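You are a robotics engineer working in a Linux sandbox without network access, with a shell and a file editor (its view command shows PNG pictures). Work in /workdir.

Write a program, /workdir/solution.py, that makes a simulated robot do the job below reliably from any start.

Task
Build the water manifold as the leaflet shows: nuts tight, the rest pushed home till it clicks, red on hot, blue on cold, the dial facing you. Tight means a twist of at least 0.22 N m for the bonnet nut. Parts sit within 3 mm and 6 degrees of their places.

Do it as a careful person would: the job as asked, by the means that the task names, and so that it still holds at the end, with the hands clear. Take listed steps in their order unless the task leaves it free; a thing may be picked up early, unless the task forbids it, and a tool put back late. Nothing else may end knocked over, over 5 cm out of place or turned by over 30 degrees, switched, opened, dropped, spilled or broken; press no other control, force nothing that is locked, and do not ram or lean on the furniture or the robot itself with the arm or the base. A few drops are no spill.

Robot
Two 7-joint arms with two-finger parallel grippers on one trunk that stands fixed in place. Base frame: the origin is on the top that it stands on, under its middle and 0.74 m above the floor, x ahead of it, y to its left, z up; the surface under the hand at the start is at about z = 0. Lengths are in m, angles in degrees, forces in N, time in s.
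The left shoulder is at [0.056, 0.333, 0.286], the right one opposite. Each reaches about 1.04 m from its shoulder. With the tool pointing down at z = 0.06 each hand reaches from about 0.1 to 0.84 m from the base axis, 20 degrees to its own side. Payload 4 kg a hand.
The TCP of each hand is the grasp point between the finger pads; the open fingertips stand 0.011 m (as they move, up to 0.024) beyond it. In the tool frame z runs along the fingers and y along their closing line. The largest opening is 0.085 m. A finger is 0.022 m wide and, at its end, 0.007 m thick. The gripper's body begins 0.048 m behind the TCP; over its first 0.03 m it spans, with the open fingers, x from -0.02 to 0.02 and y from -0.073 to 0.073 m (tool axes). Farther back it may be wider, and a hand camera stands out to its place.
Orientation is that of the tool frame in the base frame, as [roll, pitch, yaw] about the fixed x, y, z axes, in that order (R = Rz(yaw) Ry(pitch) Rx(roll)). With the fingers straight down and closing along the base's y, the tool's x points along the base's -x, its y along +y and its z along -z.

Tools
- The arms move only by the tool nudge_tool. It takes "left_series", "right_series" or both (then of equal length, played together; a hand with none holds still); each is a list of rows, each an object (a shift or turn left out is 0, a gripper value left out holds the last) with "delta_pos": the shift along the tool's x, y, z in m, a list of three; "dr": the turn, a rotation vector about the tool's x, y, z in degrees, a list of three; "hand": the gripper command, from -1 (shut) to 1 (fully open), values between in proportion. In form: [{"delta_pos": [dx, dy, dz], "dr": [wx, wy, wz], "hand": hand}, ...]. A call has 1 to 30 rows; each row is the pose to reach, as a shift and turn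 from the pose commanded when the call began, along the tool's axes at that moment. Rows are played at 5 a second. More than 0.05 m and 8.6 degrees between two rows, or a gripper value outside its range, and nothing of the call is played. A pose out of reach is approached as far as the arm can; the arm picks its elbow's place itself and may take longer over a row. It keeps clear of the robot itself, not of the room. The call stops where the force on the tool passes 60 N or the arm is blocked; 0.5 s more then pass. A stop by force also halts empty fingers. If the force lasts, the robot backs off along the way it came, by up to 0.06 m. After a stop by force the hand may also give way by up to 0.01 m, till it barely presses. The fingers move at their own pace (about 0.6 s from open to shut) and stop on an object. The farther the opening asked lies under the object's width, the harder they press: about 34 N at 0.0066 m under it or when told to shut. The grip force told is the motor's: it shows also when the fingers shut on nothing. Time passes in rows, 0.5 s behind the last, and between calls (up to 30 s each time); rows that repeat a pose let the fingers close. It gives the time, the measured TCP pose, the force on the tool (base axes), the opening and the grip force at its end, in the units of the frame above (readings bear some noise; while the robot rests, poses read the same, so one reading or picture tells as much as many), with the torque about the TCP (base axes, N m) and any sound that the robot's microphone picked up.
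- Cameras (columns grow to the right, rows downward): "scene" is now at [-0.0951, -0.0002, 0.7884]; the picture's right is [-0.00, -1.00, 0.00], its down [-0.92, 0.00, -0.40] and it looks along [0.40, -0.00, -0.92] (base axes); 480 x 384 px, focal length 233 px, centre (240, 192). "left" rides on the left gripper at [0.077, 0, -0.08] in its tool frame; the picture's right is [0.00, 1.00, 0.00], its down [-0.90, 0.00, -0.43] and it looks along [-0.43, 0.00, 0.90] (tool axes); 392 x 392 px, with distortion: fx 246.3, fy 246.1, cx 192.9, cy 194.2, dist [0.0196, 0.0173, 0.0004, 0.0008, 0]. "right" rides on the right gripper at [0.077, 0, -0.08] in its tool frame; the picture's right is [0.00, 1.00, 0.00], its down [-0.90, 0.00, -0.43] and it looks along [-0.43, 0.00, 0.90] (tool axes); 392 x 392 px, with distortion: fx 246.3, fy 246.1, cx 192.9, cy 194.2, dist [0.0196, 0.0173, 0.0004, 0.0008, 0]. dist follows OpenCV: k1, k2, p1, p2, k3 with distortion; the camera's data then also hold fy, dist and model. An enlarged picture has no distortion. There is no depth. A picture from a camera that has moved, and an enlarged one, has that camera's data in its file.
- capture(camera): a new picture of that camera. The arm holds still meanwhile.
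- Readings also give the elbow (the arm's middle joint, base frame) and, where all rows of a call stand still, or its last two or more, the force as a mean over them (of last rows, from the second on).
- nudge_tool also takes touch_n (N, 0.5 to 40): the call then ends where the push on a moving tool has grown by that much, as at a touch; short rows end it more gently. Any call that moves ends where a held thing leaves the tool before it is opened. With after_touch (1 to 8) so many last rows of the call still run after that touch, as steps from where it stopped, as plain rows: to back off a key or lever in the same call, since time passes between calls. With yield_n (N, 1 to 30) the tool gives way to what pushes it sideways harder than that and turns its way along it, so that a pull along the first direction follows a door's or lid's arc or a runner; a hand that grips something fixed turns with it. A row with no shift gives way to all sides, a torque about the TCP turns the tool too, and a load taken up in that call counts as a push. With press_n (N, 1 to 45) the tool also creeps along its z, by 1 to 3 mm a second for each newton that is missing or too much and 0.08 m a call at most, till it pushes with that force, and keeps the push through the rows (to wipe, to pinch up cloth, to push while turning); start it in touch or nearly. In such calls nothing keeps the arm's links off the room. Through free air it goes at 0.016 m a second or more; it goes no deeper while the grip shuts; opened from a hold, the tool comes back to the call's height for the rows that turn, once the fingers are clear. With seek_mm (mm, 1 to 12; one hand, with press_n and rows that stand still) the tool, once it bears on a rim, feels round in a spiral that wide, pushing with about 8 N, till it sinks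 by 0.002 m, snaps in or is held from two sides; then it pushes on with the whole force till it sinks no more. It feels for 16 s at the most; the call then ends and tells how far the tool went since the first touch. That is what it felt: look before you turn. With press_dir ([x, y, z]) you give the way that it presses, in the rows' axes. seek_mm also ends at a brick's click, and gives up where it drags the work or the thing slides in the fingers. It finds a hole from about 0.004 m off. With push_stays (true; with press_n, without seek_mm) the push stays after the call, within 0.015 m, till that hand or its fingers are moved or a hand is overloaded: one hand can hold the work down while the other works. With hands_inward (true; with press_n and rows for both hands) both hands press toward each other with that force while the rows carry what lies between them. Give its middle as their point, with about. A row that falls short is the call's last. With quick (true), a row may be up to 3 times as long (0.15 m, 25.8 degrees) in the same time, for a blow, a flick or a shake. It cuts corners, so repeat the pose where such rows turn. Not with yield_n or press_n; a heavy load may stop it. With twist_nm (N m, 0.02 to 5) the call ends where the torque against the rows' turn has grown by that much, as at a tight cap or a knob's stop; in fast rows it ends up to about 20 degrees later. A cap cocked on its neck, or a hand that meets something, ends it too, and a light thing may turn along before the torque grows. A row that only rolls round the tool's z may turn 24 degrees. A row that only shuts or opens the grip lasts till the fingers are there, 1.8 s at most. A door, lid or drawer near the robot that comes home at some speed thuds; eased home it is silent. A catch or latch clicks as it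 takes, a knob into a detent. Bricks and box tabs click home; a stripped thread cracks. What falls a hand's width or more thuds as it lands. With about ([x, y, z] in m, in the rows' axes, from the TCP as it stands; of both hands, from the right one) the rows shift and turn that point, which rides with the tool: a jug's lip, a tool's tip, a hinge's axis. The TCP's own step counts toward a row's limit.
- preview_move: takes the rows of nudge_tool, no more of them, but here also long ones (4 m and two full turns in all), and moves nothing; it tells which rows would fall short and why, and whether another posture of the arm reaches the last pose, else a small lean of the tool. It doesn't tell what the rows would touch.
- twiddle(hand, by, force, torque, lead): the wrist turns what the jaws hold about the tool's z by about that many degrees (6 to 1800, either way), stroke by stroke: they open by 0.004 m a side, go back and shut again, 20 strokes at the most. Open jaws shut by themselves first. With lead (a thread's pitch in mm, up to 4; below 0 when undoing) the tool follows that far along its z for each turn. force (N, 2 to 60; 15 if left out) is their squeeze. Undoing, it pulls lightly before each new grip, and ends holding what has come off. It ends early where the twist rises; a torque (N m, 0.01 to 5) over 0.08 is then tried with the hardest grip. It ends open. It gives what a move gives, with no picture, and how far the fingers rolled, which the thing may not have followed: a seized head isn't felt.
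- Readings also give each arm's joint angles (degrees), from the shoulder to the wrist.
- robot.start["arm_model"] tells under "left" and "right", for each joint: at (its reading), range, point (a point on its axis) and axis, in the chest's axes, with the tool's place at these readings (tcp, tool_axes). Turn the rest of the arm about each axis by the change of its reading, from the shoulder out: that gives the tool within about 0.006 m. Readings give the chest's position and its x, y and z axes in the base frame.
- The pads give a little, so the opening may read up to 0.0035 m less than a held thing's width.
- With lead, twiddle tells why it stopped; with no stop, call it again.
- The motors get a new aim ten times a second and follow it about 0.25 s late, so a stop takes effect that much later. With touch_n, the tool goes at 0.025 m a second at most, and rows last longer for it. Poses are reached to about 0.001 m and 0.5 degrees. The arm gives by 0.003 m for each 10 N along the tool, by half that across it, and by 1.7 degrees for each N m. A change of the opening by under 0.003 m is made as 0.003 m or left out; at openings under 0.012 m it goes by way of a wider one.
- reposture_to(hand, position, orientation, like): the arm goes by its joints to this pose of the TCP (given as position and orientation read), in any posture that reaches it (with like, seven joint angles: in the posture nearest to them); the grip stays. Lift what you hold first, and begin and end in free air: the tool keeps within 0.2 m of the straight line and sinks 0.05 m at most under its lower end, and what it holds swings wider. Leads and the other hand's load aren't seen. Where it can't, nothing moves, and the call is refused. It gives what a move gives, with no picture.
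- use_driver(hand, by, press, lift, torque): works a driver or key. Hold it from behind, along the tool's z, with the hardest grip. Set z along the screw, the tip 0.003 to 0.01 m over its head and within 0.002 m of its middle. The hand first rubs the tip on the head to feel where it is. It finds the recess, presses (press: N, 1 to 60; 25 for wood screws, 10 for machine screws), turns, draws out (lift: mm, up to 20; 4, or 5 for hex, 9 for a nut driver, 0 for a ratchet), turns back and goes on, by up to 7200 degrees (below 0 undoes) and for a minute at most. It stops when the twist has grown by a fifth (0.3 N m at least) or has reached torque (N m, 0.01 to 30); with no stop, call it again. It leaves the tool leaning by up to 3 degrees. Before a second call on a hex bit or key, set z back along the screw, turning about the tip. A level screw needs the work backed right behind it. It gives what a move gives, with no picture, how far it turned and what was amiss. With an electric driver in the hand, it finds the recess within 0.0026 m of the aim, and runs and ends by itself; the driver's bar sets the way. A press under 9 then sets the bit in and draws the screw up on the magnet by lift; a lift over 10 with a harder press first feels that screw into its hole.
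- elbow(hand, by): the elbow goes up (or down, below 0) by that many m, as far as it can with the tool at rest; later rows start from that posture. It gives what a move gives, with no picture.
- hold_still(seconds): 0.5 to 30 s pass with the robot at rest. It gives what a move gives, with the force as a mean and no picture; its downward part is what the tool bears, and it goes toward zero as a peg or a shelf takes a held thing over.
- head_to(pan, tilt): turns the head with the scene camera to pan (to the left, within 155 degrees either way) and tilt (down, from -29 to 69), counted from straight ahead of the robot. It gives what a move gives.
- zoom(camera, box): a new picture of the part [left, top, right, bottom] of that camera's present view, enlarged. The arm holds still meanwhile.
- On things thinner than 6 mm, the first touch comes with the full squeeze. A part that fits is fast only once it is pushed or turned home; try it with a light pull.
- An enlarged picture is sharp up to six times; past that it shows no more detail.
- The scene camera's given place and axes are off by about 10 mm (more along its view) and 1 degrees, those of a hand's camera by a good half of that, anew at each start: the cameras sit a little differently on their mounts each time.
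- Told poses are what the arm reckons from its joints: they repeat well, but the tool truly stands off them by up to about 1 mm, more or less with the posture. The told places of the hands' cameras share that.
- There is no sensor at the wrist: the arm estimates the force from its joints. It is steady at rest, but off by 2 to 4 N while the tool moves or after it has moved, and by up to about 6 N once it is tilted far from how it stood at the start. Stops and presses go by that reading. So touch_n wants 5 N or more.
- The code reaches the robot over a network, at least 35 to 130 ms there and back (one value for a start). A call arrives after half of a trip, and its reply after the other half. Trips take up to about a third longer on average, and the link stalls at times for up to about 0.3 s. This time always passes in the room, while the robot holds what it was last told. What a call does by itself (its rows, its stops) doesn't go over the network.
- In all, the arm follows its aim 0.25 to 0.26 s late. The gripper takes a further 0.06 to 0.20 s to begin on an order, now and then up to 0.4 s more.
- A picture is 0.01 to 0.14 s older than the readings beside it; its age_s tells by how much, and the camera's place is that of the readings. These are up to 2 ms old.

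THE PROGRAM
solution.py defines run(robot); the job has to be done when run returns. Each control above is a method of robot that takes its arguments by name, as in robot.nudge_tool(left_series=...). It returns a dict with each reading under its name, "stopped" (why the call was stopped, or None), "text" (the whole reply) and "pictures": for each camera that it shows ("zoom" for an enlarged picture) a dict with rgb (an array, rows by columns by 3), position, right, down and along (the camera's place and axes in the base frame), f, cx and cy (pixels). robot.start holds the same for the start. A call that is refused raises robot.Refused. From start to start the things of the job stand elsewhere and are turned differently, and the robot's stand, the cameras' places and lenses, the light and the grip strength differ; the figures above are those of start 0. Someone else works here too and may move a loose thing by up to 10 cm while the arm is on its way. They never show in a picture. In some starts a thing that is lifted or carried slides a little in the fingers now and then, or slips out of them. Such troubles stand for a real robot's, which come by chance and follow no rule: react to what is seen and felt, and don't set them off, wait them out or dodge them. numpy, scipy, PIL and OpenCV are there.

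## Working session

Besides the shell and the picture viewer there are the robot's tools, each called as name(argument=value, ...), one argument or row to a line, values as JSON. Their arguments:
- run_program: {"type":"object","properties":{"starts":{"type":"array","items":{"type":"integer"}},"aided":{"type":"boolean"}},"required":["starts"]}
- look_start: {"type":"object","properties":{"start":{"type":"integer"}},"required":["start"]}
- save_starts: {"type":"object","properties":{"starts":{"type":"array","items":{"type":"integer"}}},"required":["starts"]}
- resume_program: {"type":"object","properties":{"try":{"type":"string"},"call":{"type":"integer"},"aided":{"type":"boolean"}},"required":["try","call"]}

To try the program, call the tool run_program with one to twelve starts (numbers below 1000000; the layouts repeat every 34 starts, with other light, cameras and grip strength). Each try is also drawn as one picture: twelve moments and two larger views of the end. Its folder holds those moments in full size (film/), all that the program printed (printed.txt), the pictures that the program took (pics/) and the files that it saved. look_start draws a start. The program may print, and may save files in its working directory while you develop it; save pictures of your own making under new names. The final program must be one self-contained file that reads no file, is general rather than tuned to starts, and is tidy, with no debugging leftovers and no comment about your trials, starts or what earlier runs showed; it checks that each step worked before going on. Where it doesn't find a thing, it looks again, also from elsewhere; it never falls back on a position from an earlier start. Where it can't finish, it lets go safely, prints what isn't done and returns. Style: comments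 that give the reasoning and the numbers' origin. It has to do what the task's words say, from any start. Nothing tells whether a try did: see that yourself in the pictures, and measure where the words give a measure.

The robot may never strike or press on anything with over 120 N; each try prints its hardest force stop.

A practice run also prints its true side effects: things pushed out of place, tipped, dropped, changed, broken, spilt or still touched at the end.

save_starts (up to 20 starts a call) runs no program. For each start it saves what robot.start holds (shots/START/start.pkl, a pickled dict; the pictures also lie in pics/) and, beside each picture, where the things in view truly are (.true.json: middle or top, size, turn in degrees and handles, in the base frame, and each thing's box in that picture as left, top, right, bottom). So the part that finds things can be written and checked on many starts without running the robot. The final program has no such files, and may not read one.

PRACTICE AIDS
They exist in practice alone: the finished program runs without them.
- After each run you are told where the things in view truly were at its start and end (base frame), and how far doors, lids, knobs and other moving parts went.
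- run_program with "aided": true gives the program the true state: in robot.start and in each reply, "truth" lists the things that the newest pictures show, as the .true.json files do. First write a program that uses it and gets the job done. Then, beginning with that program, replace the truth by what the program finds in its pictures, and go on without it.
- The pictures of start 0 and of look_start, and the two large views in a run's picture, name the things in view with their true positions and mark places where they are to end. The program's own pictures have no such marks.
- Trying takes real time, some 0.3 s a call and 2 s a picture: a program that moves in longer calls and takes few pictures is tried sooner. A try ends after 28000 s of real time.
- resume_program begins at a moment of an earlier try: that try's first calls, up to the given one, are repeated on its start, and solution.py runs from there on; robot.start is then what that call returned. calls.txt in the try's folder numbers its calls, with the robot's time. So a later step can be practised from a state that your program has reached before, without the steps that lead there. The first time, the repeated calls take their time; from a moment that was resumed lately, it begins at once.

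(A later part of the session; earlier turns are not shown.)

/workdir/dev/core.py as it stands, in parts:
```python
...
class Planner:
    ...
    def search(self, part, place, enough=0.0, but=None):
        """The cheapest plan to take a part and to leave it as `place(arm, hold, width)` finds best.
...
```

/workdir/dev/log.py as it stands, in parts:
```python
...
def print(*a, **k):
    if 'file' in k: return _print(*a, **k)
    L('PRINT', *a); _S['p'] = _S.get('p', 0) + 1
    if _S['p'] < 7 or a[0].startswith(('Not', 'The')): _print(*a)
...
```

View /workdir/runs/021_start2/film.png

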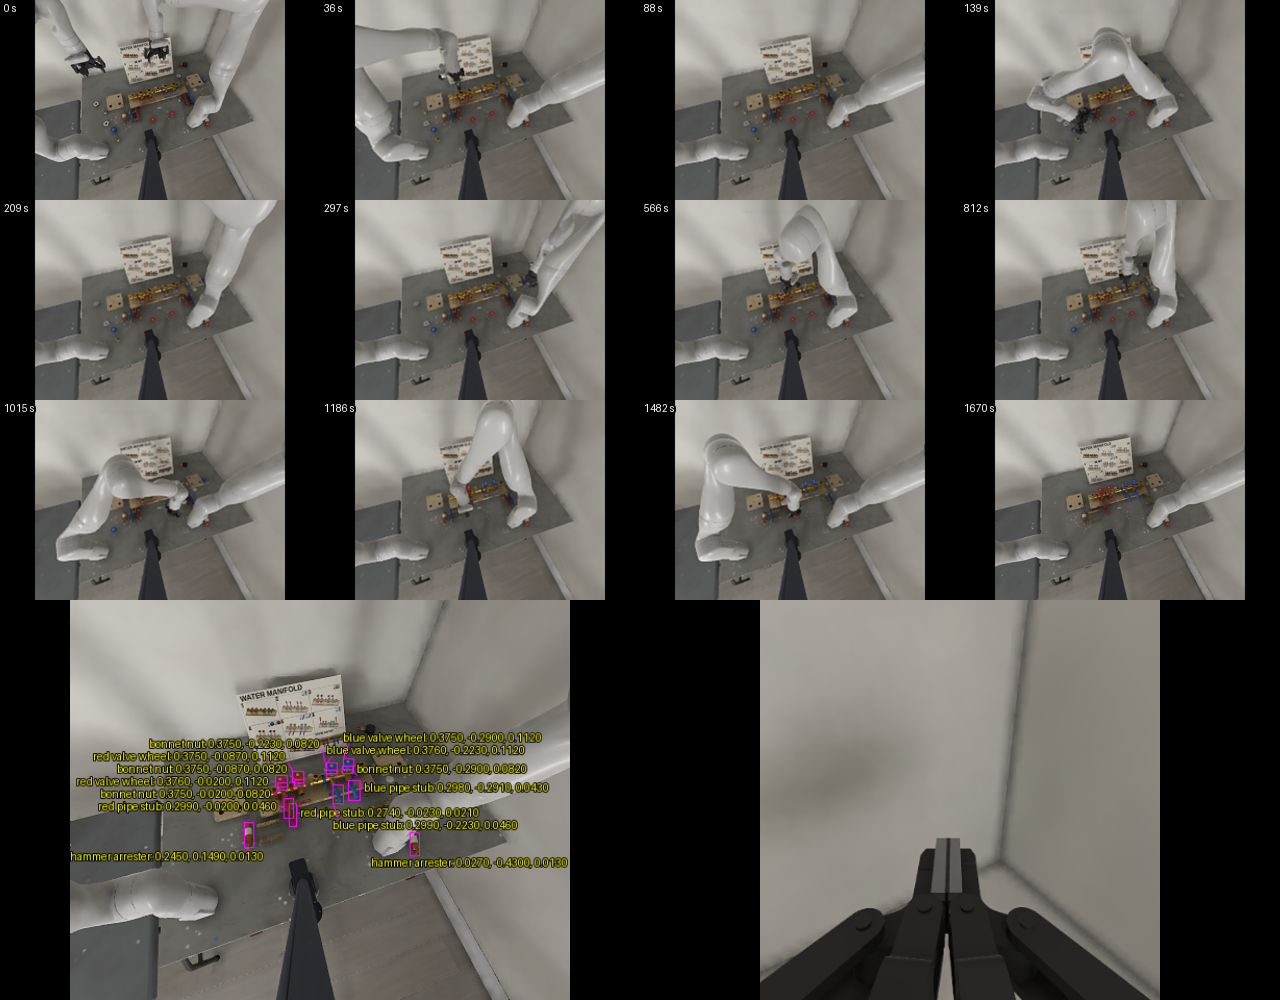

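```bash
cd /workdir; sed -n 678,834p runs/021_start2/log.txt | cut -c1-210
```

```text
 340   1164   756          judge measure_hold red pipe stub moved [-0.  0. -0.] turned [0. 0. 0.] score 0.78 seen 1.00
 340   1164   756          judge <genexpr> red pipe stub moved [-0.4  0.4 -0.2] turned [ 0.   0.2 -0. ] score 0.82 seen 1.00
 340   1164   756          judge <genexpr> red pipe stub moved [-0.4  0.4 -0.3] turned [ 0.   0.2 -0. ] score 0.82 seen 1.00
 340   1164   756        =measure_hold view 
 340   1164   756      =carry ([[-25.5 134.7  45.6] z[-1.0, 0.0, 0.0]], view) 
 340   1164   756      local_shift view list44
 340   1164   756      =local_shift [ 0.   0.4 -0.1] 
 341   1166   757      . nudge r n5 {'touch_n': 8} p[-101.4  134.8   64. ] gap 15.5 f[ 1.2 -2.5 -0.4]
 342   1170   760      . nudge r n19 {'touch_n': 10} p[-79.1 134.6  63.3] gap 15.5 f[-3.1 -3.  -2. ]
 342   1170   760    =offer True 
 342   1170   760    push right [1000.   -0.   -0.] 20
 343   1174   762      . nudge r n15 {'touch_n': 20} p[-78.6 134.2  63.6] gap 15.5 f[ 0.2 -2.5 -0.8] stopped in row 14 (right hand)
 343   1174   762    let_go
 344   1175   763      . nudge r n2  p[-78.6 134.1  63.6] gap 25.2 f[ 1.5 -2.1 -0.4]
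 345   1177   763      . nudge r n8  p[-72.8 134.5 133.7] gap 25.2 f[ 1.7 -1.2 -1.1]
 345   1177   763    confirm right <stub@135>
 345   1177   763      seen_in right <stub@135>
 346   1177   764        . view right seen_in
 346   1177   764        judge seen_in red pipe stub moved [-5.5  1.4 -0.1] turned [0. 0. 0.] score 0.80 seen 0.80
 346   1177   764      =seen_in [[-32.5 136.1  45.5] z[-1.0, 0.0, 0.0]] 
 346   1177   764    =confirm [[-32.5 136.1  45.5] z[-1.0, 0.0, 0.0]] 
 346   1177   764  press_home <stub@135>
 346   1177   764    go_above arr(2, 4, 4) 0 <red pipe stub leaning [-75.5 134.7  45.6] s1.00>
 346   1177   764      travel right [[-144.   134.7  129.8] z[0.0, 0.0, -1.0]] arr(7,) arr(0, 3)
 348   1180   765      . nudge r n2  p[-144.   135.   129.9] gap 0.0 f[ 2.3 -1.   0.8]
 348   1180   765    =go_above (right, [[-144.   134.7   59.8] z[0.0, 0.0, -1.0]]) 
 349   1184   767    . nudge r n17 {'touch_n': 8} p[-144.3  133.3   60.2] gap 0.0 f[ 2.8 -1.8 -0.8]
 350   1186   768    . nudge r n15 {'touch_n': 8} p[-144.3  133.6   60.4] gap 0.0 f[ 1.4 -1.6 -0.4] stopped in row 6 (right hand)
 350   1186   768    push right [1000.   -0.   -0.] 34
 351   1191   772      . nudge r n22 {'touch_n': 34} p[-142.6  131.8   59.6] gap 0.0 f[-29.   -1.7   3. ]
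 351   1191   772    push right [1000.   -0.   -0.] 40
 352   1196   775      . nudge r n25 {'touch_n': 40} p[-142.2  130.2   59.7] gap 0.0 f[-1.2 -0.8  1.2] stopped in row 22 (right hand): the force on the tool passed its limit at 62 N (the readings are from after
 353   1197   776    . nudge r n3  p[-143.5  134.7   59.9] gap 0.0 f[-1.7 -3.   1.6]
 354   1199   777    . nudge r n6  p[-143.3  133.9  129.6] gap 0.0 f[ 1.4 -0.4  0.8]
 354   1199   777    confirm right <stub@135>
 354   1199   777      seen_in right <stub@135>
 355   1199   777        . view right seen_in
 355   1199   777        judge seen_in red pipe stub moved [-2.5  1.  -0. ] turned [0. 0. 0.] score 0.43 seen 0.35
 355   1199   777      travel right [[-132.3  148.5  172.1] z[0.24, -0.09, -0.97]] arr(7,) arr(0, 3)
 356   1202   778      seen_in right <stub@135>
 357   1202   779        . view right seen_in
 357   1202   779        judge seen_in red pipe stub moved [-2.4  1.2 -0.3] turned [0. 0. 0.] score 0.47 seen 0.78
 357   1202   779      travel right [[-73.2 110.6 182.8] z[0.0, 0.0, -1.0]] arr(7,) arr(0, 3)
 358   1214   784      seen_in right <stub@135>
 359   1214   785        . view right seen_in
 359   1214   785        judge seen_in red pipe stub moved [-1.2 -0.3 -0.2] turned [0. 0. 0.] score 0.79 seen 0.74
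 359   1214   785      =seen_in [[-28.2 134.4  45.4] z[-1.0, 0.0, 0.0]] 
 359   1214   785    =confirm [[-28.2 134.4  45.4] z[-1.0, 0.0, 0.0]] 
 359   1214   785  !press_home: the red pipe stub at y = 135 mm did not click
 359   1214   785  PRINT Setback: the red pipe stub at y = 135 mm did not click.
 359   1214   785  press_home <stub@135>
 359   1214   785    go_above arr(2, 4, 4) 0 <red pipe stub leaning [-75.5 134.7  45.6] s1.00>
 359   1214   785      travel right [[ -16.1 -175.9 1150.8] z[0.85, -0.0, 0.53]] arr(7,)
 361   1220   787      travel left [[-144.   134.7  129.8] z[0.0, 0.0, -1.0]] arr(7,) arr(0, 3)
 364   1226   790      . nudge l n2  p[-144.1  134.9  130. ] gap 0.0 f[1.4 0.5 1.2]
 364   1226   790    =go_above (left, [[-144.   134.7   59.8] z[0.0, 0.0, -1.0]]) 
 365   1230   792    . nudge l n17 {'touch_n': 8} p[-143.1  134.6   59.7] gap 0.0 f[ 1.1 -0.5  3.8]
 366   1232   793    . nudge l n14 {'touch_n': 8} p[-141.8  134.8   59.9] gap 0.0 f[ 0.6 -0.6  1.8] stopped in row 9 (left hand)
 366   1232   793    push left [1000.   -0.   -0.] 34
 367   1237   796      . nudge l n22 {'touch_n': 34} p[-140.4  134.3   59.9] gap 0.0 f[-29.4  -0.8   7. ]
 367   1237   796    push left [1000.   -0.   -0.] 40
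 368   1242   800      . nudge l n25 {'touch_n': 40} p[-138.8  133.6   60.1] gap 0.0 f[-53.1  -0.8  10.3]
 369   1244   801    . nudge l n3  p[-140.3  134.7   59.6] gap 0.0 f[-57.6  -2.5  10.2]
 370   1244   801    . nudge l n6  p[-137.8  134.6   63.3] gap 0.0 f[-0.2 -0.3  1.8] stopped in row 2 (left hand): the force on the tool passed its limit at 60 N (the readings are from after the stop); the comm
 370   1244   801    confirm left <stub@135>
 370   1244   801      seen_in left <stub@135>
 371   1244   802        . view left seen_in
 371   1244   802        judge seen_in red pipe stub moved [0. 0. 0.] turned [0. 0. 0.] score 0.00 seen 0.00
 371   1244   802      travel left [[-125.7  149.7  170.4] z[0.24, -0.09, -0.97]] arr(7,) arr(0, 3)
 372   1246   803      seen_in left <stub@135>
 373   1246   803        . view left seen_in
 373   1246   803        judge seen_in red pipe stub moved [-1.1  1.2 -0.3] turned [0. 0. 0.] score 0.35 seen 0.77
 373   1246   803      travel left [[-113.6   98.7  170.4] z[0.2, 0.17, -0.97]] arr(7,) arr(0, 3)
 374   1250   805      seen_in left <stub@135>
 375   1250   805        . view left seen_in
 375   1250   805        judge seen_in red pipe stub moved [-7.5 -1.4 -0.8] turned [0. 0. 0.] score 0.62 seen 0.82
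 375   1250   805      =seen_in [[-34.5 133.3  44.8] z[-1.0, 0.0, 0.0]] 
 375   1250   805    =confirm [[-34.5 133.3  44.8] z[-1.0, 0.0, 0.0]] 
 375   1250   805  !press_home: the red pipe stub at y = 135 mm did not click
 375   1250   805  PRINT Setback: the red pipe stub at y = 135 mm did not click.
 375   1250   805  press_home <stub@135>
 375   1250   805    go_above arr(2, 4, 4) 0 <red pipe stub leaning [-75.5 134.7  45.6] s1.00>
 375   1250   806      travel left [[-144.   134.7  129.8] z[0.0, 0.0, -1.0]] arr(7,) arr(0, 3)
 377   1255   808      . nudge l n2  p[-143.9  135.3  130. ] gap 0.0 f[ 2.5 -1.3  0.8]
 377   1255   808    =go_above (left, [[-144.   134.7   59.8] z[0.0, 0.0, -1.0]]) 
 378   1259   809    . nudge l n17 {'touch_n': 8} p[-144.   134.5   63.7] gap 0.0 f[ 1.3 -0.7  1.7] stopped in row 16 (left hand)
 379   1260   810    . nudge l n15 {'touch_n': 8} p[-144.   134.6   62.8] gap 0.0 f[ 0.  -0.3  2.4] stopped in row 6 (left hand)
 379   1260   810    push left [1000.   -0.   -0.] 34
 380   1266   813      . nudge l n22 {'touch_n': 34} p[-126.2  134.2   64.9] gap 0.0 f[-3.4  2.4  6.8]
 380   1266   813    push left [1000.   -0.   -0.] 40
 381   1271   817      . nudge l n25 {'touch_n': 40} p[-106.6  133.7   66.6] gap 0.0 f[-9.2  0.4 10.2]
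 382   1272   818    . nudge l n4  p[-138.3  134.6   57.5] gap 0.0 f[2.3 0.1 5.7]
 383   1274   818    . nudge l n6  p[-145.5  135.8  128.6] gap 0.0 f[ 2.4 -0.1  1.6]
 383   1274   818    confirm left <stub@135>
 383   1274   818      seen_in left <stub@135>
 384   1274   819        . view left seen_in
 384   1274   819        judge seen_in red pipe stub moved [1.9 0.1 0. ] turned [0. 0. 0.] score 0.05 seen 0.28
 384   1274   819      travel left [[-125.7  149.7  170.4] z[0.24, -0.09, -0.97]] arr(7,) arr(0, 3)
 385   1276   820      seen_in left <stub@135>
 386   1276   820        . view left seen_in
 386   1276   820        judge seen_in red pipe stub moved [ 0.7  0.9 -0.2] turned [0. 0. 0.] score 0.17 seen 0.77
 386   1276   820      travel left [[-113.6   98.7  170.4] z[0.2, 0.17, -0.97]] arr(7,) arr(0, 3)
 387   1280   822      seen_in left <stub@135>
 388   1280   822        . view left seen_in
 388   1280   822        judge seen_in red pipe stub moved [-0.1 -0.1 -0. ] turned [0. 0. 0.] score 0.30 seen 0.77
 388   1280   822      travel left [[-87.6 185.6 170.4] z[0.04, -0.25, -0.97]] arr(7,) arr(0, 3)
 389   1290   827      seen_in left <stub@135>
 390   1290   827        . view left seen_in
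 390   1290   828        judge seen_in red pipe stub moved [ 1.  -0.1  0. ] turned [0. 0. 0.] score 0.08 seen 0.73
 390   1290   828    !confirm: the red pipe stub at y = 135 mm has not stayed in its seat
 390   1290   828  !press_home: the red pipe stub at y = 135 mm has not stayed in its seat
 390   1290   828  PRINT Setback: the red pipe stub at y = 135 mm has not stayed in its seat.
 390   1290   828  take_stock (red pipe stub, red pipe stub, blue pipe stub, blue pipe stub)
 390   1290   828    survey
 390   1290   828      travel left [[ -16.4  484.6 1150.6] z[0.85, 0.0, 0.53]] arr(7,)
 393   1297   831      . view scene survey
 394   1297   835      . view scene survey
 395   1297   840      . view scene survey
 396   1297   842      . view scene survey
 397   1297   844      . view scene survey
 398   1297   846      . view scene survey
 398   1297   848    =survey  missing ['red pipe stub']
 398   1297   848    look_closer
 398   1297   848      travel right [[-223.1 -340.3  153.9] z[0.0, 0.34, -0.94]] arr(7,) arr(0, 3)
 401   1315   853      . view right look_closer
 401   1315   853    =look_closer  missing ['red pipe stub']
 401   1315   853    look_closer
 401   1315   854      travel right [[ 235.  -237.2  176.2] z[0.37, 0.21, -0.91]] arr(7,) arr(0, 3)
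 403   1320   857      . view right look_closer
 403   1320   857    =look_closer  missing ['red pipe stub']
 403   1320   857    look_closer
 403   1320   857      travel right [[-198.3  110.8  153.9] z[-0.3, 0.17, -0.94]] arr(7,) arr(0, 3)
 406   1329   862      . view right look_closer
 406   1329   865    =look_closer  missing ['red pipe stub']
 406   1329   865    look_closer
 406   1329   865      travel right [[ -16.1 -175.9 1150.8] z[0.85, -0.0, 0.53]] arr(7,)
 408   1337   868      travel left [[270.4 314.4 152.9] z[0.3, -0.17, -0.94]] arr(7,) arr(0, 3)
 411   1344   872      . view left look_closer
 411   1344   872    =look_closer  missing ['red pipe stub']
 411   1344   872    look_closer
 411   1344   873      travel left [[ -16.4  484.6 1150.6] z[0.85, 0.0, 0.53]] arr(7,)
 413   1351   876      travel right [[-441.5    6.9  176.2] z[0.42, -0.0, -0.91]] arr(7,) arr(0, 3)
 417   1360   882      . view right look_closer
 417   1360   882    =look_closer  missing ['red pipe stub']
 417   1360   882    look_closer
 417   1360   882      travel right [[-479.8  373.8  153.9] z[0.3, 0.17, -0.94]] arr(7,) arr(0, 3)
 419   1374   889      . view right look_closer
 419   1374   889    =look_closer  missing ['red pipe stub']
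 419   1374   889  =take_stock  missing ['red pipe stub']
 419   1374   889  next_move (<stub@135>, <stub@68>, <stub@-68>, <stub@-135>)
 419   1374   889  =next_move (Plan(0.6 left <red pipe stub lying [-138.3 -202.1   16. ] s0.86> w16 tilt 15/0), <stub@135>) 
 419   1374   889  pick Plan(0.6 left <red pipe stub lying [-138.3 -202.1   16. ] s0.86> w16 tilt 15/0)
 419   1374   889    travel right [[ -16.1 -175.9 1150.8] z[0.85, -0.0, 0.53]] arr(7,)
 419   1374   905    !travel: there is no free route for the right arm
 419   1374   905  !pick: there is no free route for the right arm
 419   1374   905  PRINT Setback: there is no free route for the right arm.
 419   1374   905  take_stock (red pipe stub, red pipe stub, blue pipe stub, blue pipe stub)
```

```bash
cd /workdir; sed -n 655,678p runs/021_start2/log.txt | cut -c1-210; echo ......; sed -n 1205,1250p runs/021_start2/log.txt | grep -v genexpr | cut -c1-210; echo ......; sed -n 805,885p runs/021_start5/log.txt | grep -v -E "genexpr|travel|view"| cut -c1-200
```

```text
 331   1144   743    . nudge r n3  p[-136.4  204.1   98.7] gap 31.7 f[ 2.  -2.   1.4]
 332   1148   745    . nudge r n17 {'touch_n': 8} p[-136.6  204.2   29. ] gap 31.7 f[ 1.9 -1.8  1.4]
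 333   1149   746    . nudge r n2  p[-136.5  203.6   29.3] gap 15.5 f[ 1.8 -3.5  2.6]
 333   1149   746    hold_at_rest Plan(0.0 right <red pipe stub lying [-136.5  204.3   16. ] s0.87> w16 tilt 0/0)
 334   1149   746      . view right hold_at_rest
 334   1149   746      judge settle red pipe stub moved [-0.6  0.1  0. ] turned [ 0.1  0.  -0. ] score 0.59 seen 0.93
 334   1149   746    =hold_at_rest [[-50.7  -0.9  13.2] z[1.0, 0.0, 0.0]] 
 335   1151   747    . nudge r n6  p[-136.9  204.9  109.9] gap 15.5 f[ 1.4 -1.8  0.4]
 335   1151   747  =pick True 
 335   1151   747  put_in <stub@135>
 335   1151   747    offer <stub@135> (0, 0)
 335   1151   747      carry fn 0.0328 [-1000.     0.     0.]
 335   1151   747        travel right [[-109.   135.5   58.9] z[-0.0, 0.0, -1.0]] arr(7,) arr(100, 3)
 336   1161   754        measure_hold
 337   1161   754          . view right measure_hold
 337   1161   754          judge measure_hold red pipe stub moved [0. 0. 0.] turned [0. 0. 0.] score 0.66 seen 0.93
 337   1161   754          judge <genexpr> red pipe stub moved [ 0.6  0.9 -2.7] turned [ 0.   1.7 -0. ] score 0.79 seen 1.00
 337   1161   754          judge <genexpr> red pipe stub moved [ 2.2  0.7 -5.3] turned [ 0.   3.6 -0. ] score 0.80 seen 1.00
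 337   1161   754        =measure_hold view 
 338   1163   755        . nudge r n3  p[-124.1  134.6   59.5] gap 15.5 f[ 3.  -2.2 -1.5]
 338   1163   755        travel right [[-110.   134.8   64.3] z[-0.06, 0.0, -1.0]] arr(7,) arr(100, 3)
 339   1164   756        measure_hold
 340   1164   756          . view right measure_hold
 340   1164   756          judge measure_hold red pipe stub moved [-0.  0. -0.] turned [0. 0. 0.] score 0.78 seen 1.00
......
 502   1578  1373        travel left [[-109.6 -129.7   65.7] z[-0.08, -0.25, -0.96]] arr(7,) arr(100, 3)
 503   1579  1374        measure_hold
 504   1579  1374          . view left measure_hold
 504   1579  1374          judge measure_hold blue pipe stub moved [-0.  0. -0.] turned [0. 0. 0.] score 0.76 seen 1.00
 504   1579  1375        =measure_hold view 
 504   1579  1375      =carry ([[-125.5 -134.7   45.6] z[1.0, 0.0, -0.0]], view) 
 504   1579  1375      local_shift view list43
 504   1579  1375      =local_shift [-0.3 -0.5 -0.1] 
 505   1581  1376      . nudge l n5 {'touch_n': 8} p[-101.3 -130.    66. ] gap 15.5 f[0.4 1.7 1.2]
 506   1585  1378      . nudge l n19 {'touch_n': 10} p[ -78.7 -130.    65.4] gap 15.5 f[-3.9 -0.4 -1.7]
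 506   1585  1378    =offer True 
 506   1585  1378    push left [1000.   -0.   -0.] 20
 507   1589  1379      . nudge l n15 {'touch_n': 20} p[ -78.2 -130.2   65.6] gap 15.5 f[-18.4   3.9   2.8]
 507   1589  1379    let_go
 508   1591  1380      . nudge l n2  p[ -78.1 -130.3   65.6] gap 25.2 f[-0.4 -0.2  0.4]
 509   1593  1380      . nudge l n8  p[ -58.5 -112.   132.7] gap 25.2 f[ 3.4 -0.9  0.3]
 509   1593  1380    confirm left <stub@-135>
 509   1593  1380      seen_in left <stub@-135>
 510   1593  1381        . view left seen_in
 510   1593  1381        judge seen_in blue pipe stub moved [-5.5  0.9 -0.3] turned [0. 0. 0.] score 0.78 seen 0.80
 510   1593  1381      =seen_in [[ -32.5 -133.8   45.3] z[-1.0, 0.0, 0.0]] 
 510   1593  1381    =confirm [[ -32.5 -133.8   45.3] z[-1.0, 0.0, 0.0]] 
 510   1593  1381  press_home <stub@-135>
 510   1593  1381    go_above arr(2, 4, 4) 0 <blue pipe stub leaning [ -75.5 -134.7   45.6] s1.00>
 510   1593  1381      travel left [[-144.  -134.7  129.8] z[0.0, 0.0, -1.0]] arr(7,) arr(0, 3)
 512   1596  1382      . nudge l n2  p[-143.9 -134.6  129.8] gap 0.0 f[1.  0.  1.1]
 512   1596  1382    =go_above (left, [[-144.  -134.7   59.8] z[0.0, 0.0, -1.0]]) 
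 513   1600  1383    . nudge l n16 {'touch_n': 8} p[-144.  -134.6   59.4] gap 0.0 f[1.  0.  2.3]
 514   1603  1384    . nudge l n15 {'touch_n': 8} p[-143.  -135.6   60. ] gap 0.0 f[0.5 1.7 1.5] stopped in row 12 (left hand)
 514   1603  1384    push left [1000.   -0.   -0.] 34
 515   1608  1387      . nudge l n22 {'touch_n': 34} p[-141.7 -136.4   60.2] gap 0.0 f[-18.4   1.1   2.7]
 515   1608  1387    push left [1000.   -0.   -0.] 40
 516   1614  1390      . nudge l n25 {'touch_n': 40} p[-140.4 -138.8   62.3] gap 0.0 f[-1.2  1.4  2.7] stopped in row 25 (left hand): the arm was blocked; the commanded pose is now the measured one
 517   1615  1390    . nudge l n3  p[-143.3 -134.7   59.6] gap 0.0 f[ 3.  -0.9  0.2]
 518   1617  1391    . nudge l n6  p[-144.3 -135.2  130.2] gap 0.0 f[-0.1  1.3  0.7]
 518   1617  1391    confirm left <stub@-135>
 518   1617  1391      seen_in left <stub@-135>
 519   1617  1391        . view left seen_in
 519   1617  1391        judge seen_in blue pipe stub moved [-2.9 -1.1 -0. ] turned [0. 0. 0.] score 0.63 seen 0.33
 519   1617  1391      =seen_in [[ -29.9 -135.8   45.6] z[-1.0, 0.0, 0.0]] 
 519   1617  1391    =confirm [[ -29.9 -135.8   45.6] z[-1.0, 0.0, 0.0]] 
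 519   1617  1391  !press_home: the blue pipe stub at y = -135 mm did not click
 519   1617  1391  PRINT Setback: the blue pipe stub at y = -135 mm did not click.
 519   1617  1391  press_home <stub@-135>
......
 379   1370   821      . nudge r n5 {'touch_n': 8} p[-100.   -67.5   61.5] gap 15.6 f[ 0.2 -0.1 -0.1]
 380   1374   823      . nudge r n18 {'touch_n': 10} p[-77.4 -68.2  60.6] gap 15.6 f[-4.6  0.4 -0.8]
 380   1374   823    =offer True 
 380   1374   823    push right [1000.   -0.   -0.] 20
 381   1378   824      . nudge r n15 {'touch_n': 20} p[-74.8 -68.4  60.5] gap 15.6 f[-21.9   2.    3.9]
 381   1378   824    let_go
 382   1380   825      . nudge r n2  p[-74.8 -68.4  60.5] gap 25.2 f[-0.7  2.4  1.9]
 383   1382   826      . nudge r n8  p[-58.8 -67.8 131.4] gap 25.2 f[ 1.4  0.8 -0.2]
 383   1382   826    confirm right <stub@-68>
 383   1382   826      seen_in right <stub@-68>
 384   1382   826        judge seen_in blue pipe stub moved [-5.7  0.8 -0. ] turned [0. 0. 0.] score 0.70 seen 0.79
 384   1382   826      =seen_in [[-32.7 -67.1  45.6] z[-1.0, 0.0, 0.0]] 
 384   1382   826    =confirm [[-32.7 -67.1  45.6] z[-1.0, 0.0, 0.0]] 
 384   1382   826  press_home <stub@-68>
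 384   1382   826    go_above arr(2, 4, 4) 0 <blue pipe stub leaning [-75.5 -67.9  45.6] s1.00>
 386   1385   827      . nudge r n2  p[-144.2  -68.   129.9] gap 0.0 f[-1.1 -0.1  0.8]
 386   1385   827    =go_above (right, [[-144.   -67.9   59.8] z[0.0, 0.0, -1.0]]) 
 387   1389   829    . nudge r n17 {'touch_n': 8} p[-145.   -68.1   61.4] gap 0.0 f[-2.1  1.1  3. ]
 388   1391   829    . nudge r n16 {'touch_n': 8} p[-144.8  -68.4   60.1] gap 0.0 f[-1.5  0.8  0.5] stopped in row 6 (right hand)
 388   1391   829    push right [1000.   -0.   -0.] 34
 389   1396   832      . nudge r n22 {'touch_n': 34} p[-143.2  -70.1   59.2] gap 0.0 f[-33.5   1.6   3.8]
 389   1396   832    push right [1000.   -0.   -0.] 40
 390   1401   834      . nudge r n25 {'touch_n': 40} p[-142.5  -72.    60. ] gap 0.0 f[-3.3  1.7  1.9] stopped in row 22 (right hand): the force on the tool passed its limit at 61 N (the readings are 
 391   1402   835    . nudge r n3  p[-143.7  -68.4   59.1] gap 0.0 f[-3.8 -1.1  1. ]
 392   1404   836    . nudge r n6  p[-142.8  -67.5  130.2] gap 0.0 f[-0.7  1.   0.1]
 392   1404   836    confirm right <stub@-68>
 392   1404   836      seen_in right <stub@-68>
 393   1404   837        judge seen_in blue pipe stub moved [-4.4  0.9 -0. ] turned [0. 0. 0.] score 0.41 seen 0.34
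 394   1408   838      seen_in right <stub@-68>
 395   1408   838        judge seen_in blue pipe stub moved [-3.9  1.  -0.3] turned [0. 0. 0.] score 0.43 seen 0.78
 396   1420   842      seen_in right <stub@-68>
 397   1420   843        judge seen_in blue pipe stub moved [-2.5 -1.2 -0.5] turned [0. 0. 0.] score 0.74 seen 0.76
 397   1420   843      =seen_in [[-29.5 -69.1  45.1] z[-1.0, 0.0, 0.0]] 
 397   1420   843    =confirm [[-29.5 -69.1  45.1] z[-1.0, 0.0, 0.0]] 
 397   1420   843  !press_home: the blue pipe stub at y = -68 mm did not click
 397   1420   843  PRINT Setback: the blue pipe stub at y = -68 mm did not click.
 397   1420   843  press_home <stub@-68>
 397   1420   843    go_above arr(2, 4, 4) 0 <blue pipe stub leaning [-75.5 -67.9  45.6] s1.00>
 402   1432   848      . nudge l n2  p[-144.2  -67.9  129.9] gap 0.0 f[-1.   0.4 -0.6]
 402   1432   848    =go_above (left, [[-144.   -67.9   59.8] z[0.0, 0.0, -1.0]]) 
 403   1436   849    . nudge l n17 {'touch_n': 8} p[-144.2  -67.5   59.6] gap 0.0 f[0.3 1.8 0.4]
 404   1438   850    . nudge l n15 {'touch_n': 8} p[-143.2  -67.2   60. ] gap 0.0 f[-1.9  2.4  0.9] stopped in row 7 (left hand)
 404   1438   850    push left [1000.   -0.   -0.] 34
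 405   1443   853      . nudge l n22 {'touch_n': 34} p[-141.8  -67.4   59.7] gap 0.0 f[-28.3   0.1   4.5]
 405   1443   853    push left [1000.   -0.   -0.] 40
 406   1448   856      . nudge l n25 {'touch_n': 40} p[-140.2  -68.3   60.2] gap 0.0 f[-54.4   2.4   6.7]
 407   1450   857    . nudge l n3  p[-142.4  -67.9   59.2] gap 0.0 f[-1.6  0.9  0.7] stopped in row 3 (left hand): the force on the tool passed its limit at 60 N (the readings are from after the stop)
 408   1452   858    . nudge l n6  p[-143.8  -67.9  130.3] gap 0.0 f[ 0.6  1.2 -0.2]
 408   1452   858    confirm left <stub@-68>
 408   1452   858      seen_in left <stub@-68>
 409   1452   858        judge seen_in blue pipe stub moved [-1.8  0.8 -0. ] turned [0. 0. 0.] score 0.64 seen 0.37
 409   1452   858      =seen_in [[-28.8 -67.1  45.6] z[-1.0, 0.0, 0.0]] 
 409   1452   858    =confirm [[-28.8 -67.1  45.6] z[-1.0, 0.0, 0.0]] 
 409   1452   858  !press_home: the blue pipe stub at y = -68 mm did not click
 409   1452   858  PRINT Setback: the blue pipe stub at y = -68 mm did not click.
 409   1452   858  press_home <stub@-68>
 409   1452   858    go_above arr(2, 4, 4) 0 <blue pipe stub leaning [-75.5 -67.9  45.6] s1.00>
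 410   1453   859      . nudge l n2  p[-143.9  -67.9  130.2] gap 0.0 f[ 0.4  1.3 -0.3]
 410   1453   859    =go_above (left, [[-144.   -67.9   59.8] z[0.0, 0.0, -1.0]]) 
 411   1457   860    . nudge l n17 {'touch_n': 8} p[-144.   -68.    59.9] gap 0.0 f[ 1.3  1.5 -0. ]
 412   1459   861    . nudge l n14 {'touch_n': 8} p[-141.4  -67.7   59.1] gap 0.0 f[-0.5  0.3 -1.4] stopped in row 9 (left hand)
 412   1459   861    push left [1000.   -0.   -0.] 34
 413   1464   865      . nudge l n22 {'touch_n': 34} p[-139.3  -67.7   59.8] gap 0.0 f[-28.6   0.5   4.1]
 413   1464   865    push left [1000.   -0.   -0.] 40
 414   1470   868      . nudge l n25 {'touch_n': 40} p[-137.7  -68.4   60. ] gap 0.0 f[-54.2   0.8  11. ]
 415   1471   869    . nudge l n3  p[-139.1  -67.6   59.5] gap 0.0 f[-54.5  -1.2   8.2]
 416   1473   870    . nudge l n6  p[-115.5  -66.4  130. ] gap 0.0 f[ 1.2  0.5 -2.2] heard: snap
 416   1473   870  take_stock (blue pipe stub)
 416   1473   870  =take_stock  missing []
 416   1473   870  next_move (<stub@-135>)
```

```bash
cd /workdir; cat > dev/clicks.py <<'E'
import sys,re,glob
for f in sys.argv[1:]:
    L=open(f+'/log.txt').read().splitlines(); print(f)
    for i,l in enumerate(L):
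        m=re.search(r' put_in <(\w+)@(-?\d+)>',l)
        if m and m[1] not in('cartridge','nut'):
            out=[]
            for k in L[i+1:]:
                if re.search(r'take_stock|put_in <|pick Plan',k): break
                n=re.search(r"nudge (\w) n(\d+) \{'touch_n': (\d+)\} p\[(.*?)\] gap \S+ f\[(.*?)\](.*)",k)
                if n and n[3]!='8':
                    st=re.search(r'row (\d+)',n[6]); f_=[float(x) for x in n[5].split()]; p=[float(x) for x in n[4].split()]
                    ax=0 if m[1]=='stub' else 2
                    out.append(f"T{n[3]} {p[ax]:.1f} f{f_[ax]:.0f}"+(f" r{st[1]}/{n[2]}" if st else '')+(' SNAP' if 'snap' in k else ''))
                elif 'snap' in k: out.append('SNAP?')
                if 'press_home <' in k: out.append('|PH')
            print('  ',m[1],m[2],'; '.join(out))
E
python dev/clicks.py runs/020_start[01] runs/021_start[2345]
```

```text
runs/020_start0
   wheel 135 T10 130.8 f5; T20 129.8 f-0 r9/15 SNAP
   wheel 68 T10 129.0 f2; T20 128.9 f0 r14/15; |PH; T34 145.0 f29 SNAP
   wheel -68 T10 127.8 f4; T20 127.9 f2 r12/15; |PH; T34 144.9 f3 r20/22 SNAP
   wheel -135 T10 131.0 f6; T20 129.0 f0 r13/15 SNAP
   stub 135 T10 -77.0 f2 r17/19; T20 -76.2 f-12; |PH; T34 -135.7 f-30 SNAP
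   stub 68 T10 -77.1 f-3; T20 -75.8 f-3 r12/15 SNAP
   stub -68 T10 -76.7 f-0 r19/19; T20 -75.8 f-1 r15/15; |PH; T34 -135.8 f-32 SNAP
   stub -135 T10 -94.7 f-2 r11/18; T10 -94.6 f-2 r10/19; T10 -78.2 f-0; T20 -74.6 f-15; |PH; T34 -136.3 f-28 SNAP
   arrester 200 T10 128.3 f0; T20 126.4 f0 r11/15 SNAP
   arrester -200 T10 123.3 f-3; T20 121.5 f-2 r12/15 SNAP
   gauge -3 T10 136.7 f1; T20 135.1 f-1 r14/15 SNAP
runs/020_start1
   wheel 135 T10 128.7 f4; T20 128.4 f2 r11/15; |PH; T34 145.1 f2 r19/22 SNAP
   wheel 68 T10 130.9 f5; T20 129.4 f1 r13/15 SNAP
   wheel -68 T10 128.6 f2; T20 128.5 f2 r10/15; |PH; T34 145.2 f-0 r16/22 SNAP
   wheel -135 T10 130.6 f4; T20 129.1 f1 r10/15 SNAP
   stub 135 T10 -77.2 f-2; T20 -75.9 f0 r15/15 SNAP
   stub 68 T10 -76.1 f-4; T20 -74.8 f-23 SNAP
   stub -68 T10 -76.6 f-3; T20 -75.2 f-1 r11/15 SNAP
   stub -135 T10 -77.0 f-3; T20 -75.5 f-16 SNAP
   arrester 200 T10 122.4 f3; T20 120.8 f-1 r12/15 SNAP
   arrester -200 T10 112.8 f-0; T20 110.7 f1 r11/15 SNAP
   gauge -3 T10 138.7 f1; T20 137.1 f1 r14/16 SNAP
runs/021_start2
   wheel 135 T10 128.5 f6; T20 127.1 f4 r12/15 SNAP
   wheel 68 T10 128.4 f4; T20 125.4 f22; |PH; T34 144.9 f34 SNAP
   wheel -68 T10 131.5 f4; T20 125.8 f22 SNAP
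   wheel -135 T10 128.9 f8; T20 122.6 f23 SNAP
   stub 135 T10 -79.1 f-3; T20 -78.6 f0 r14/15; |PH; T34 -142.6 f-29; T40 -142.2 f-1 r22/25; |PH; T34 -140.4 f-29; T40 -138.8 f-53; |PH; T34 -126.2 f-3; T40 -106.6 f-9
   stub 135 
   stub 135 T10 -93.6 f-0 r8/19; T10 -93.8 f-0 r7/19; T10 -74.7 f-4; T20 -73.4 f-20 SNAP
   stub -68 T10 -81.4 f-5; T20 -80.3 f-20 SNAP
   stub -135 T10 -78.7 f-4; T20 -78.2 f-18; |PH; T34 -141.7 f-18; T40 -140.4 f-1 r25/25; |PH; T34 -140.3 f-21; T40 -139.0 f0 r25/25; |PH; T34 -138.7 f-19; T40 -137.7 f-1 r25/25
runs/021_start3
   wheel 135 T10 130.4 f4; T20 130.4 f2 r10/15; |PH; T34 145.1 f1 r17/22 SNAP
   wheel 68 T10 130.3 f3; T20 128.9 f1 r11/15; |PH; T34 145.3 f1 r18/22 SNAP
   wheel -68 T10 128.1 f4; T20 128.0 f2 r10/15; |PH; T34 145.1 f3 r19/22 SNAP
   wheel -135 T10 129.0 f6; T20 126.5 f0 r11/15 SNAP
   stub 135 T10 -76.2 f-5; T20 -75.7 f-21; |PH; T34 -143.2 f-26; T40 -141.0 f-43; SNAP?
   stub 68 T10 -77.1 f-7; T20 -76.2 f-3 r14/15 SNAP
   stub -68 T10 -77.4 f-6; T20 -75.9 f-3 r13/15 SNAP
   stub -135 T10 -76.1 f-3; T20 -74.8 f-21 SNAP
   arrester 200 T10 106.7 f-3; T20 105.0 f-2 r12/15 SNAP
   arrester -200 T10 106.4 f1; T20 104.5 f-2 r11/15 SNAP
   gauge -3 T10 136.2 f4; T20 134.6 f1 r13/15 SNAP
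runs/021_start4
   wheel 135 T10 130.0 f4; T20 126.9 f-1 r13/15 SNAP
   wheel 68 T10 128.8 f2; T20 128.8 f1 r10/15; |PH; T34 145.1 f1 r17/22 SNAP
   wheel -68 T10 130.0 f2; T20 128.4 f-2 r11/15 SNAP
   wheel -135 T10 130.5 f5; T20 125.5 f21 SNAP
   stub 135 T10 -77.6 f-3; T20 -76.1 f-20 SNAP
   stub 68 T10 -77.4 f-4; T20 -75.1 f-2 r14/15; |PH; T34 -140.0 f-21; T40 -135.5 f-43 SNAP
   stub -135 T10 -76.9 f-4; T20 -75.4 f-3 r14/15 SNAP
   stub -68 T10 -97.9 f-2 r13/19; T10 -99.9 f-1 r12/19; T10 -97.4 f-0 r13/18; T10 -99.4 f1 r12/18; T10 -100.1 f-2 r13/18; T10 -100.1 f-3 r12/18; T10 -82.1 f-2; T20 -80.8 f-13; |PH; T34 -136.1 f-26 SNAP
   arrester 200 T10 133.9 f-1; T20 131.9 f2 r12/15 SNAP
   arrester -200 T10 121.5 f3; T20 120.2 f2 r13/15 SNAP
   gauge -3 T10 138.4 f-1; T20 136.8 f-2 r11/16 SNAP
runs/021_start5
   wheel 135 T10 130.6 f3; T20 130.3 f2 r14/15; |PH; T34 145.1 f34 SNAP
   wheel -68 T10 130.7 f4; T20 128.3 f-2 r13/15 SNAP
   wheel -135 T10 130.7 f5; T20 127.9 f20 SNAP
   wheel 68 T10 128.8 f3; T20 126.7 f-2 r11/15 SNAP
   stub 135 T10 -77.6 f-2; T20 -76.8 f-17; |PH; T34 -136.2 f-25 SNAP
   stub 68 T10 -80.0 f-3; T20 -75.9 f-20; |PH; T34 -142.8 f-25; T40 -140.7 f-44; SNAP?
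   stub -68 T10 -77.4 f-5; T20 -74.8 f-22; |PH; T34 -143.2 f-34; T40 -142.5 f-3 r22/25; |PH; T34 -141.8 f-28; T40 -140.2 f-54; |PH; T34 -139.3 f-29; T40 -137.7 f-54; SNAP?
   stub -135 T10 -95.8 f-1 r12/18; T10 -95.6 f-1 r13/19; T10 -80.1 f-0; T20 -76.6 f-14; |PH; T34 -136.4 f-26 SNAP
   arrester 200 
   arrester 200 T10 124.2 f-1; T20 122.2 f1 r11/15 SNAP
   arrester -200 T10 123.0 f1; T20 121.1 f1 r12/15 SNAP
```

```bash
cd /workdir; for r in 020_start0 021_start3 021_start4 021_start5; do echo $r; grep -E "seen_in .*stub moved|press_home <stub|nudge.*p\[ *-1[34][0-9]\.[0-9]* +-?(6[6-9]|7[0-2]|13[0-9])\.[0-9]* +(5[0-9]|6[0-9])\.|measure_hold .*stub moved|genexpr> .*stub|put_in <stub" runs/$r/log.txt | sed -E 's/^ *([0-9]+) +[0-9]+ +[0-9]+ +/\1 /; s/ +/ /g; s/(red|blue) pipe stub//; s/gap [0-9.]+//; s/judge //; s/ seen [0-9.]+//' | cut -c1-120 | awk '/put_in/{printf "\n"} {print}' | head -62; done | head -150
```

```text
020_start0

313 put_in <stub@135>
315 measure_hold  moved [ 0. 0. -0.] turned [0. 0. 0.] score 0.73
315 <genexpr>  moved [ 1.2 0.8 -2.4] turned [ 0. 0.9 -0. ] score 0.81
315 <genexpr>  moved [ 1.7 0.6 -4.2] turned [ 0. 2.5 -0. ] score 0.82
318 measure_hold  moved [ 0. 0. -0.] turned [0. 0. 0.] score 0.81
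318 <genexpr>  moved [-0. 0.2 0.3] turned [-0. -0.2 0. ] score 0.81
318 <genexpr>  moved [-0.1 0.2 0.4] turned [-0. -0.3 0. ] score 0.81
324 seen_in  moved [-0.4 0.3 -0.2] turned [0. 0. 0.] score 0.91
324 press_home <stub@135>
327 . nudge r n16 {'touch_n': 8} p[-143.9 134.4 59.7]  f[-0.2 -0.3 -0.2]
328 . nudge r n14 {'touch_n': 8} p[-137.3 135.3 59.7]  f[-7.8 -0.8 2. ]
329 . nudge r n22 {'touch_n': 34} p[-135.7 135.1 60.6]  f[-30. -4.8 5.7] heard: snap
330 . nudge r n3 p[-136.2 134.9 60. ]  f[-19.6 -4.4 6.3]

341 put_in <stub@68>
344 measure_hold  moved [0. 0. 0.] turned [0. 0. 0.] score 0.78
344 <genexpr>  moved [ 0.8 0.7 -1.7] turned [0. 0.1 0. ] score 0.81
344 <genexpr>  moved [ 1.4 1.2 -3.1] turned [-0. -1.4 -0. ] score 0.82

359 put_in <stub@-68>
363 measure_hold  moved [ 0. 0. -0.] turned [0. 0. 0.] score 0.51
363 <genexpr>  moved [ 2. 0.1 -3. ] turned [-0. 2.1 -0. ] score 0.60
363 <genexpr>  moved [ 2.6 0.1 -4.4] turned [-0. 3.2 -0. ] score 0.61
366 measure_hold  moved [0. 0. 0.] turned [0. 0. 0.] score 0.61
366 <genexpr>  moved [ 0.2 0.3 -0.1] turned [-0. 0.3 -0. ] score 0.62
366 <genexpr>  moved [ 0.2 0.3 -0.1] turned [-0. 0.3 -0. ] score 0.62
372 seen_in  moved [-1. 0.1 -0. ] turned [0. 0. 0.] score 0.87
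372 press_home <stub@-68>
375 . nudge r n17 {'touch_n': 8} p[-144.1 -68.8 59.7]  f[0.5 0.8 0.1]
376 . nudge r n15 {'touch_n': 8} p[-137.8 -68.1 59.4]  f[-1. 0.3 -0.9] stopped in row 14 (right hand)
377 . nudge r n22 {'touch_n': 34} p[-135.8 -67.8 60.1]  f[-32.2 2.4 6.7] heard: snap
378 . nudge r n3 p[-136.6 -67.9 59.7]  f[-19.2 2.6 2.2]

389 put_in <stub@-135>
391 measure_hold  moved [-0. 0. -0.] turned [0. 0. 0.] score 0.62
391 <genexpr>  moved [-0.5 -0.1 -3.4] turned [-0. -1.5 -0. ] score 0.69
391 <genexpr>  moved [ 4.5 -0.3 -5.6] turned [0. 2.7 0. ] score 0.73
394 measure_hold  moved [-0. 0. -0.] turned [0. 0. 0.] score 0.68
394 <genexpr>  moved [-0.9 0.1 -0.6] turned [-0. -0.6 -0. ] score 0.69
394 <genexpr>  moved [ 8.4 0.1 -0.3] turned [-0. -1.8 -0. ] score 0.65
398 measure_hold  moved [-0. -0. 0.] turned [0. 0. 0.] score 0.67
398 <genexpr>  moved [-1.1 -0.1 -0.3] turned [-0. -0.8 -0. ] score 0.68
398 <genexpr>  moved [ 8.3 -0. -0.1] turned [-0. -1.8 -0. ] score 0.68
403 measure_hold  moved [-0. 0. 0.] turned [0. 0. 0.] score 0.69
403 <genexpr>  moved [-0.6 -0. -0.5] turned [-0. -0.2 -0. ] score 0.68
403 <genexpr>  moved [-0.8 -0.1 -0.9] turned [-0. -0.2 -0. ] score 0.69
409 seen_in  moved [ 0.6 -0.1 -0.2] turned [0. 0. 0.] score 0.81
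409 press_home <stub@-135>
412 . nudge l n17 {'touch_n': 8} p[-143.3 -134.8 59.7]  f[-1. 1.7 2.1]
413 . nudge l n14 {'touch_n': 8} p[-138.1 -135.5 59.4]  f[-2.6 2.6 0.6] stopped in row 13 (left hand)
414 . nudge l n22 {'touch_n': 34} p[-136.3 -135.4 59.9]  f[-28. 4.2 6.5] heard: snap
415 . nudge l n3 p[-136.8 -135.4 59.6]  f[-18.5 0.4 2.4]
021_start3

295 put_in <stub@135>
297 measure_hold  moved [-0. -0. 0.] turned [0. 0. 0.] score 0.69
297 <genexpr>  moved [ 2.4 -0.5 -2.2] turned [ 0. 1.8 -0. ] score 0.82
297 <genexpr>  moved [ 3.4 -0.4 -3.8] turned [ 0. 2.9 -0. ] score 0.83
300 measure_hold  moved [-0. -0. -0.] turned [0. 0. 0.] score 0.79
300 <genexpr>  moved [-0.6 -0.1 0.2] turned [-0. -0.2 0. ] score 0.80
300 <genexpr>  moved [-0.7 -0.1 0.2] turned [-0. -0.2 0. ] score 0.81
306 seen_in  moved [-5.4 -1. -0. ] turned [0. 0. 0.] score 0.70
306 press_home <stub@135>
309 . nudge r n17 {'touch_n': 8} p[-144.7 134.2 59.4]  f[-4.2 0.3 3.2]
310 . nudge r n15 {'touch_n': 8} p[-144.1 134.8 59.9]  f[-3.1 1.3 3.9] stopped in row 7 (right hand)
311 . nudge r n22 {'touch_n': 34} p[-143.2 135.3 59.7]  f[-26.1 -1.5 6.8]
312 . nudge r n25 {'touch_n': 40} p[-141. 137.9 60.5]  f[-43.2 -3.5 6.9]
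313 . nudge r n3 p[-142.3 135.9 59.9]  f[-45.5 0.6 7.3]

324 put_in <stub@68>
327 measure_hold  moved [ 0. -0. 0.] turned [0. 0. 0.] score 0.81
327 <genexpr>  moved [ 1.6 0. -1.7] turned [-0. 1.3 0. ] score 0.84
327 <genexpr>  moved [ 2.9 0.1 -3.4] turned [-0. 2.4 0. ] score 0.85

343 put_in <stub@-68>
346 measure_hold  moved [-0. 0. -0.] turned [0. 0. 0.] score 0.60
346 <genexpr>  moved [ 0.3 0.1 -1.3] turned [ 0. 1.3 -0. ] score 0.63
346 <genexpr>  moved [ 4.5 0.2 -0.6] turned [ 0. 3.5 -0. ] score 0.63

362 put_in <stub@-135>
364 measure_hold  moved [-0. -0. -0.] turned [0. 0. 0.] score 0.65
364 <genexpr>  moved [-0.2 -0.3 -2.1] turned [ 0. -1.5 0. ] score 0.67
364 <genexpr>  moved [ 5.1 -0.3 -3.9] turned [-0. 3.1 -0. ] score 0.72
021_start4

291 put_in <stub@135>
293 measure_hold  moved [0. 0. 0.] turned [0. 0. 0.] score 0.74
293 <genexpr>  moved [ 0.7 0.2 -1.6] turned [-0.2 -0.8 0. ] score 0.78
293 <genexpr>  moved [ 1.3 0.1 -2.7] turned [-0. -0. 0.] score 0.79

308 put_in <stub@68>
311 measure_hold  moved [-0. -0. -0.] turned [0. 0. 0.] score 0.57
311 <genexpr>  moved [-0.1 0.9 -2.4] turned [ 0. 1.9 -0. ] score 0.70
311 <genexpr>  moved [-1.4 1.8 -4.1] turned [ 0. 3.4 -0. ] score 0.72
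315 measure_hold  moved [0. 0. 0.] turned [0. 0. 0.] score 0.78
315 <genexpr>  moved [0.2 0.4 0.4] turned [ 0. 0.4 -0. ] score 0.78
315 <genexpr>  moved [0.2 0.3 0.5] turned [ 0. 0.3 -0. ] score 0.78
321 seen_in  moved [-6.2 -1.2 -0.3] turned [0. 0. 0.] score 0.62
321 press_home <stub@68>
327 . nudge l n17 {'touch_n': 8} p[-144.7 68.1 60. ]  f[-2.8 -0.9 -0.1]
328 . nudge l n15 {'touch_n': 8} p[-143.5 67.6 61. ]  f[-3.2 -1. 0.7] stopped in row 8 (left hand)
329 . nudge l n22 {'touch_n': 34} p[-140. 68.8 62.7]  f[-20.9 -1.7 2.1]
330 . nudge l n25 {'touch_n': 40} p[-135.5 70.8 68.7]  f[-42.9 1.1 4.8] heard: snap
331 . nudge l n3 p[-137.2 67.7 63.1]  f[-32.1 5.4 13.3]

342 put_in <stub@-135>
344 measure_hold  moved [ 0. 0. -0.] turned [0. 0. 0.] score 0.69
344 <genexpr>  moved [ 0.5 0.4 -1.4] turned [0. 0.8 0. ] score 0.70
344 <genexpr>  moved [ 0.8 0.4 -2.4] turned [0. 1.9 0. ] score 0.72

360 put_in <stub@-68>
363 measure_hold  moved [ 0. 0. -0.] turned [0. 0. 0.] score 0.77
363 <genexpr>  moved [ 2.5 -0.2 -1.7] turned [ 0.5 -1.8 0. ] score 0.86
363 <genexpr>  moved [ 2.5 -0.3 -2.3] turned [ 0.6 -2.3 0. ] score 0.86
366 measure_hold  moved [ 0. -0. 0.] turned [0. 0. 0.] score 0.83
366 <genexpr>  moved [ 0.3 -0.1 -0.1] turned [ 0.1 -0.3 0. ] score 0.85
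366 <genexpr>  moved [ 0.3 -0.1 -0.2] turned [ 0.1 -0.4 0. ] score 0.85
370 measure_hold  moved [ 0. -0. 0.] turned [0. 0. 0.] score 0.85
370 <genexpr>  moved [ 0.2 -0. 0. ] turned [ 0.1 -0.3 0. ] score 0.86
370 <genexpr>  moved [ 0.2 -0. 0.1] turned [ 0.1 -0.3 0. ] score 0.86
374 measure_hold  moved [ 0. -0. 0.] turned [0. 0. 0.] score 0.85
374 <genexpr>  moved [ 0. -0.2 0. ] turned [ 0.1 -0.3 0. ] score 0.87
374 <genexpr>  moved [ 0. -0.2 -0. ] turned [ 0.1 -0.3 0. ] score 0.87
379 measure_hold  moved [ 0. -0. 0.] turned [0. 0. 0.] score 0.79
379 <genexpr>  moved [ 0.7 -0.2 0.1] turned [ 0.6 -2.1 0. ] score 0.83
379 <genexpr>  moved [ 0.9 -0.9 -2.7] turned [-0.2 0.9 -0. ] score 0.84
383 measure_hold  moved [ 0. -0. 0.] turned [0. 0. 0.] score 0.79
383 <genexpr>  moved [ 0.8 -0.1 0.1] turned [ 0.4 -1.5 0. ] score 0.83
383 <genexpr>  moved [ 0.9 -0.8 -2.9] turned [-0.3 1.2 -0. ] score 0.83
388 measure_hold  moved [ 0. -0. 0.] turned [0. 0. 0.] score 0.79
388 <genexpr>  moved [ 0.9 -0. 0.2] turned [ 0.5 -1.7 0. ] score 0.83
388 <genexpr>  moved [ 1.1 -0.8 -2.7] turned [-0.2 0.8 -0. ] score 0.83
393 measure_hold  moved [ 0. 0. -0.] turned [0. 0. 0.] score 0.82
393 <genexpr>  moved [0.3 0.1 0.1] turned [ 0.5 -1.7 0. ] score 0.84
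393 <genexpr>  moved [0.3 0.2 0.5] turned [ 0.3 -1.3 0. ] score 0.84
399 seen_in  moved [ 1.1 -0.1 -0.1] turned [0. 0. 0.] score 0.88
399 press_home <stub@-68>
402 . nudge l n17 {'touch_n': 8} p[-144.2 -67.9 60. ]  f[ 1.5 -1.5 0.4]
403 . nudge l n15 {'touch_n': 8} p[-137.6 -67.9 60.3]  f[-5.7 -0.9 -2.4]
404 . nudge l n22 {'touch_n': 34} p[-136.1 -67. 61.3]  f[-25.7 -6.3 -1.8] heard: snap
405 . nudge l n3 p[-136.7 -67.5 60.6]  f[-16.8 -3.2 -1.6]
021_start5

304 put_in <stub@135>
306 measure_hold  moved [0. 0. 0.] turned [0. 0. 0.] score 0.71
306 <genexpr>  moved [ 1.9 0.6 -2.2] turned [0. 1.4 0. ] score 0.84
306 <genexpr>  moved [ 2.9 0.5 -3.5] turned [0. 2.3 0. ] score 0.85
309 measure_hold  moved [ 0. -0. 0.] turned [0. 0. 0.] score 0.84
```

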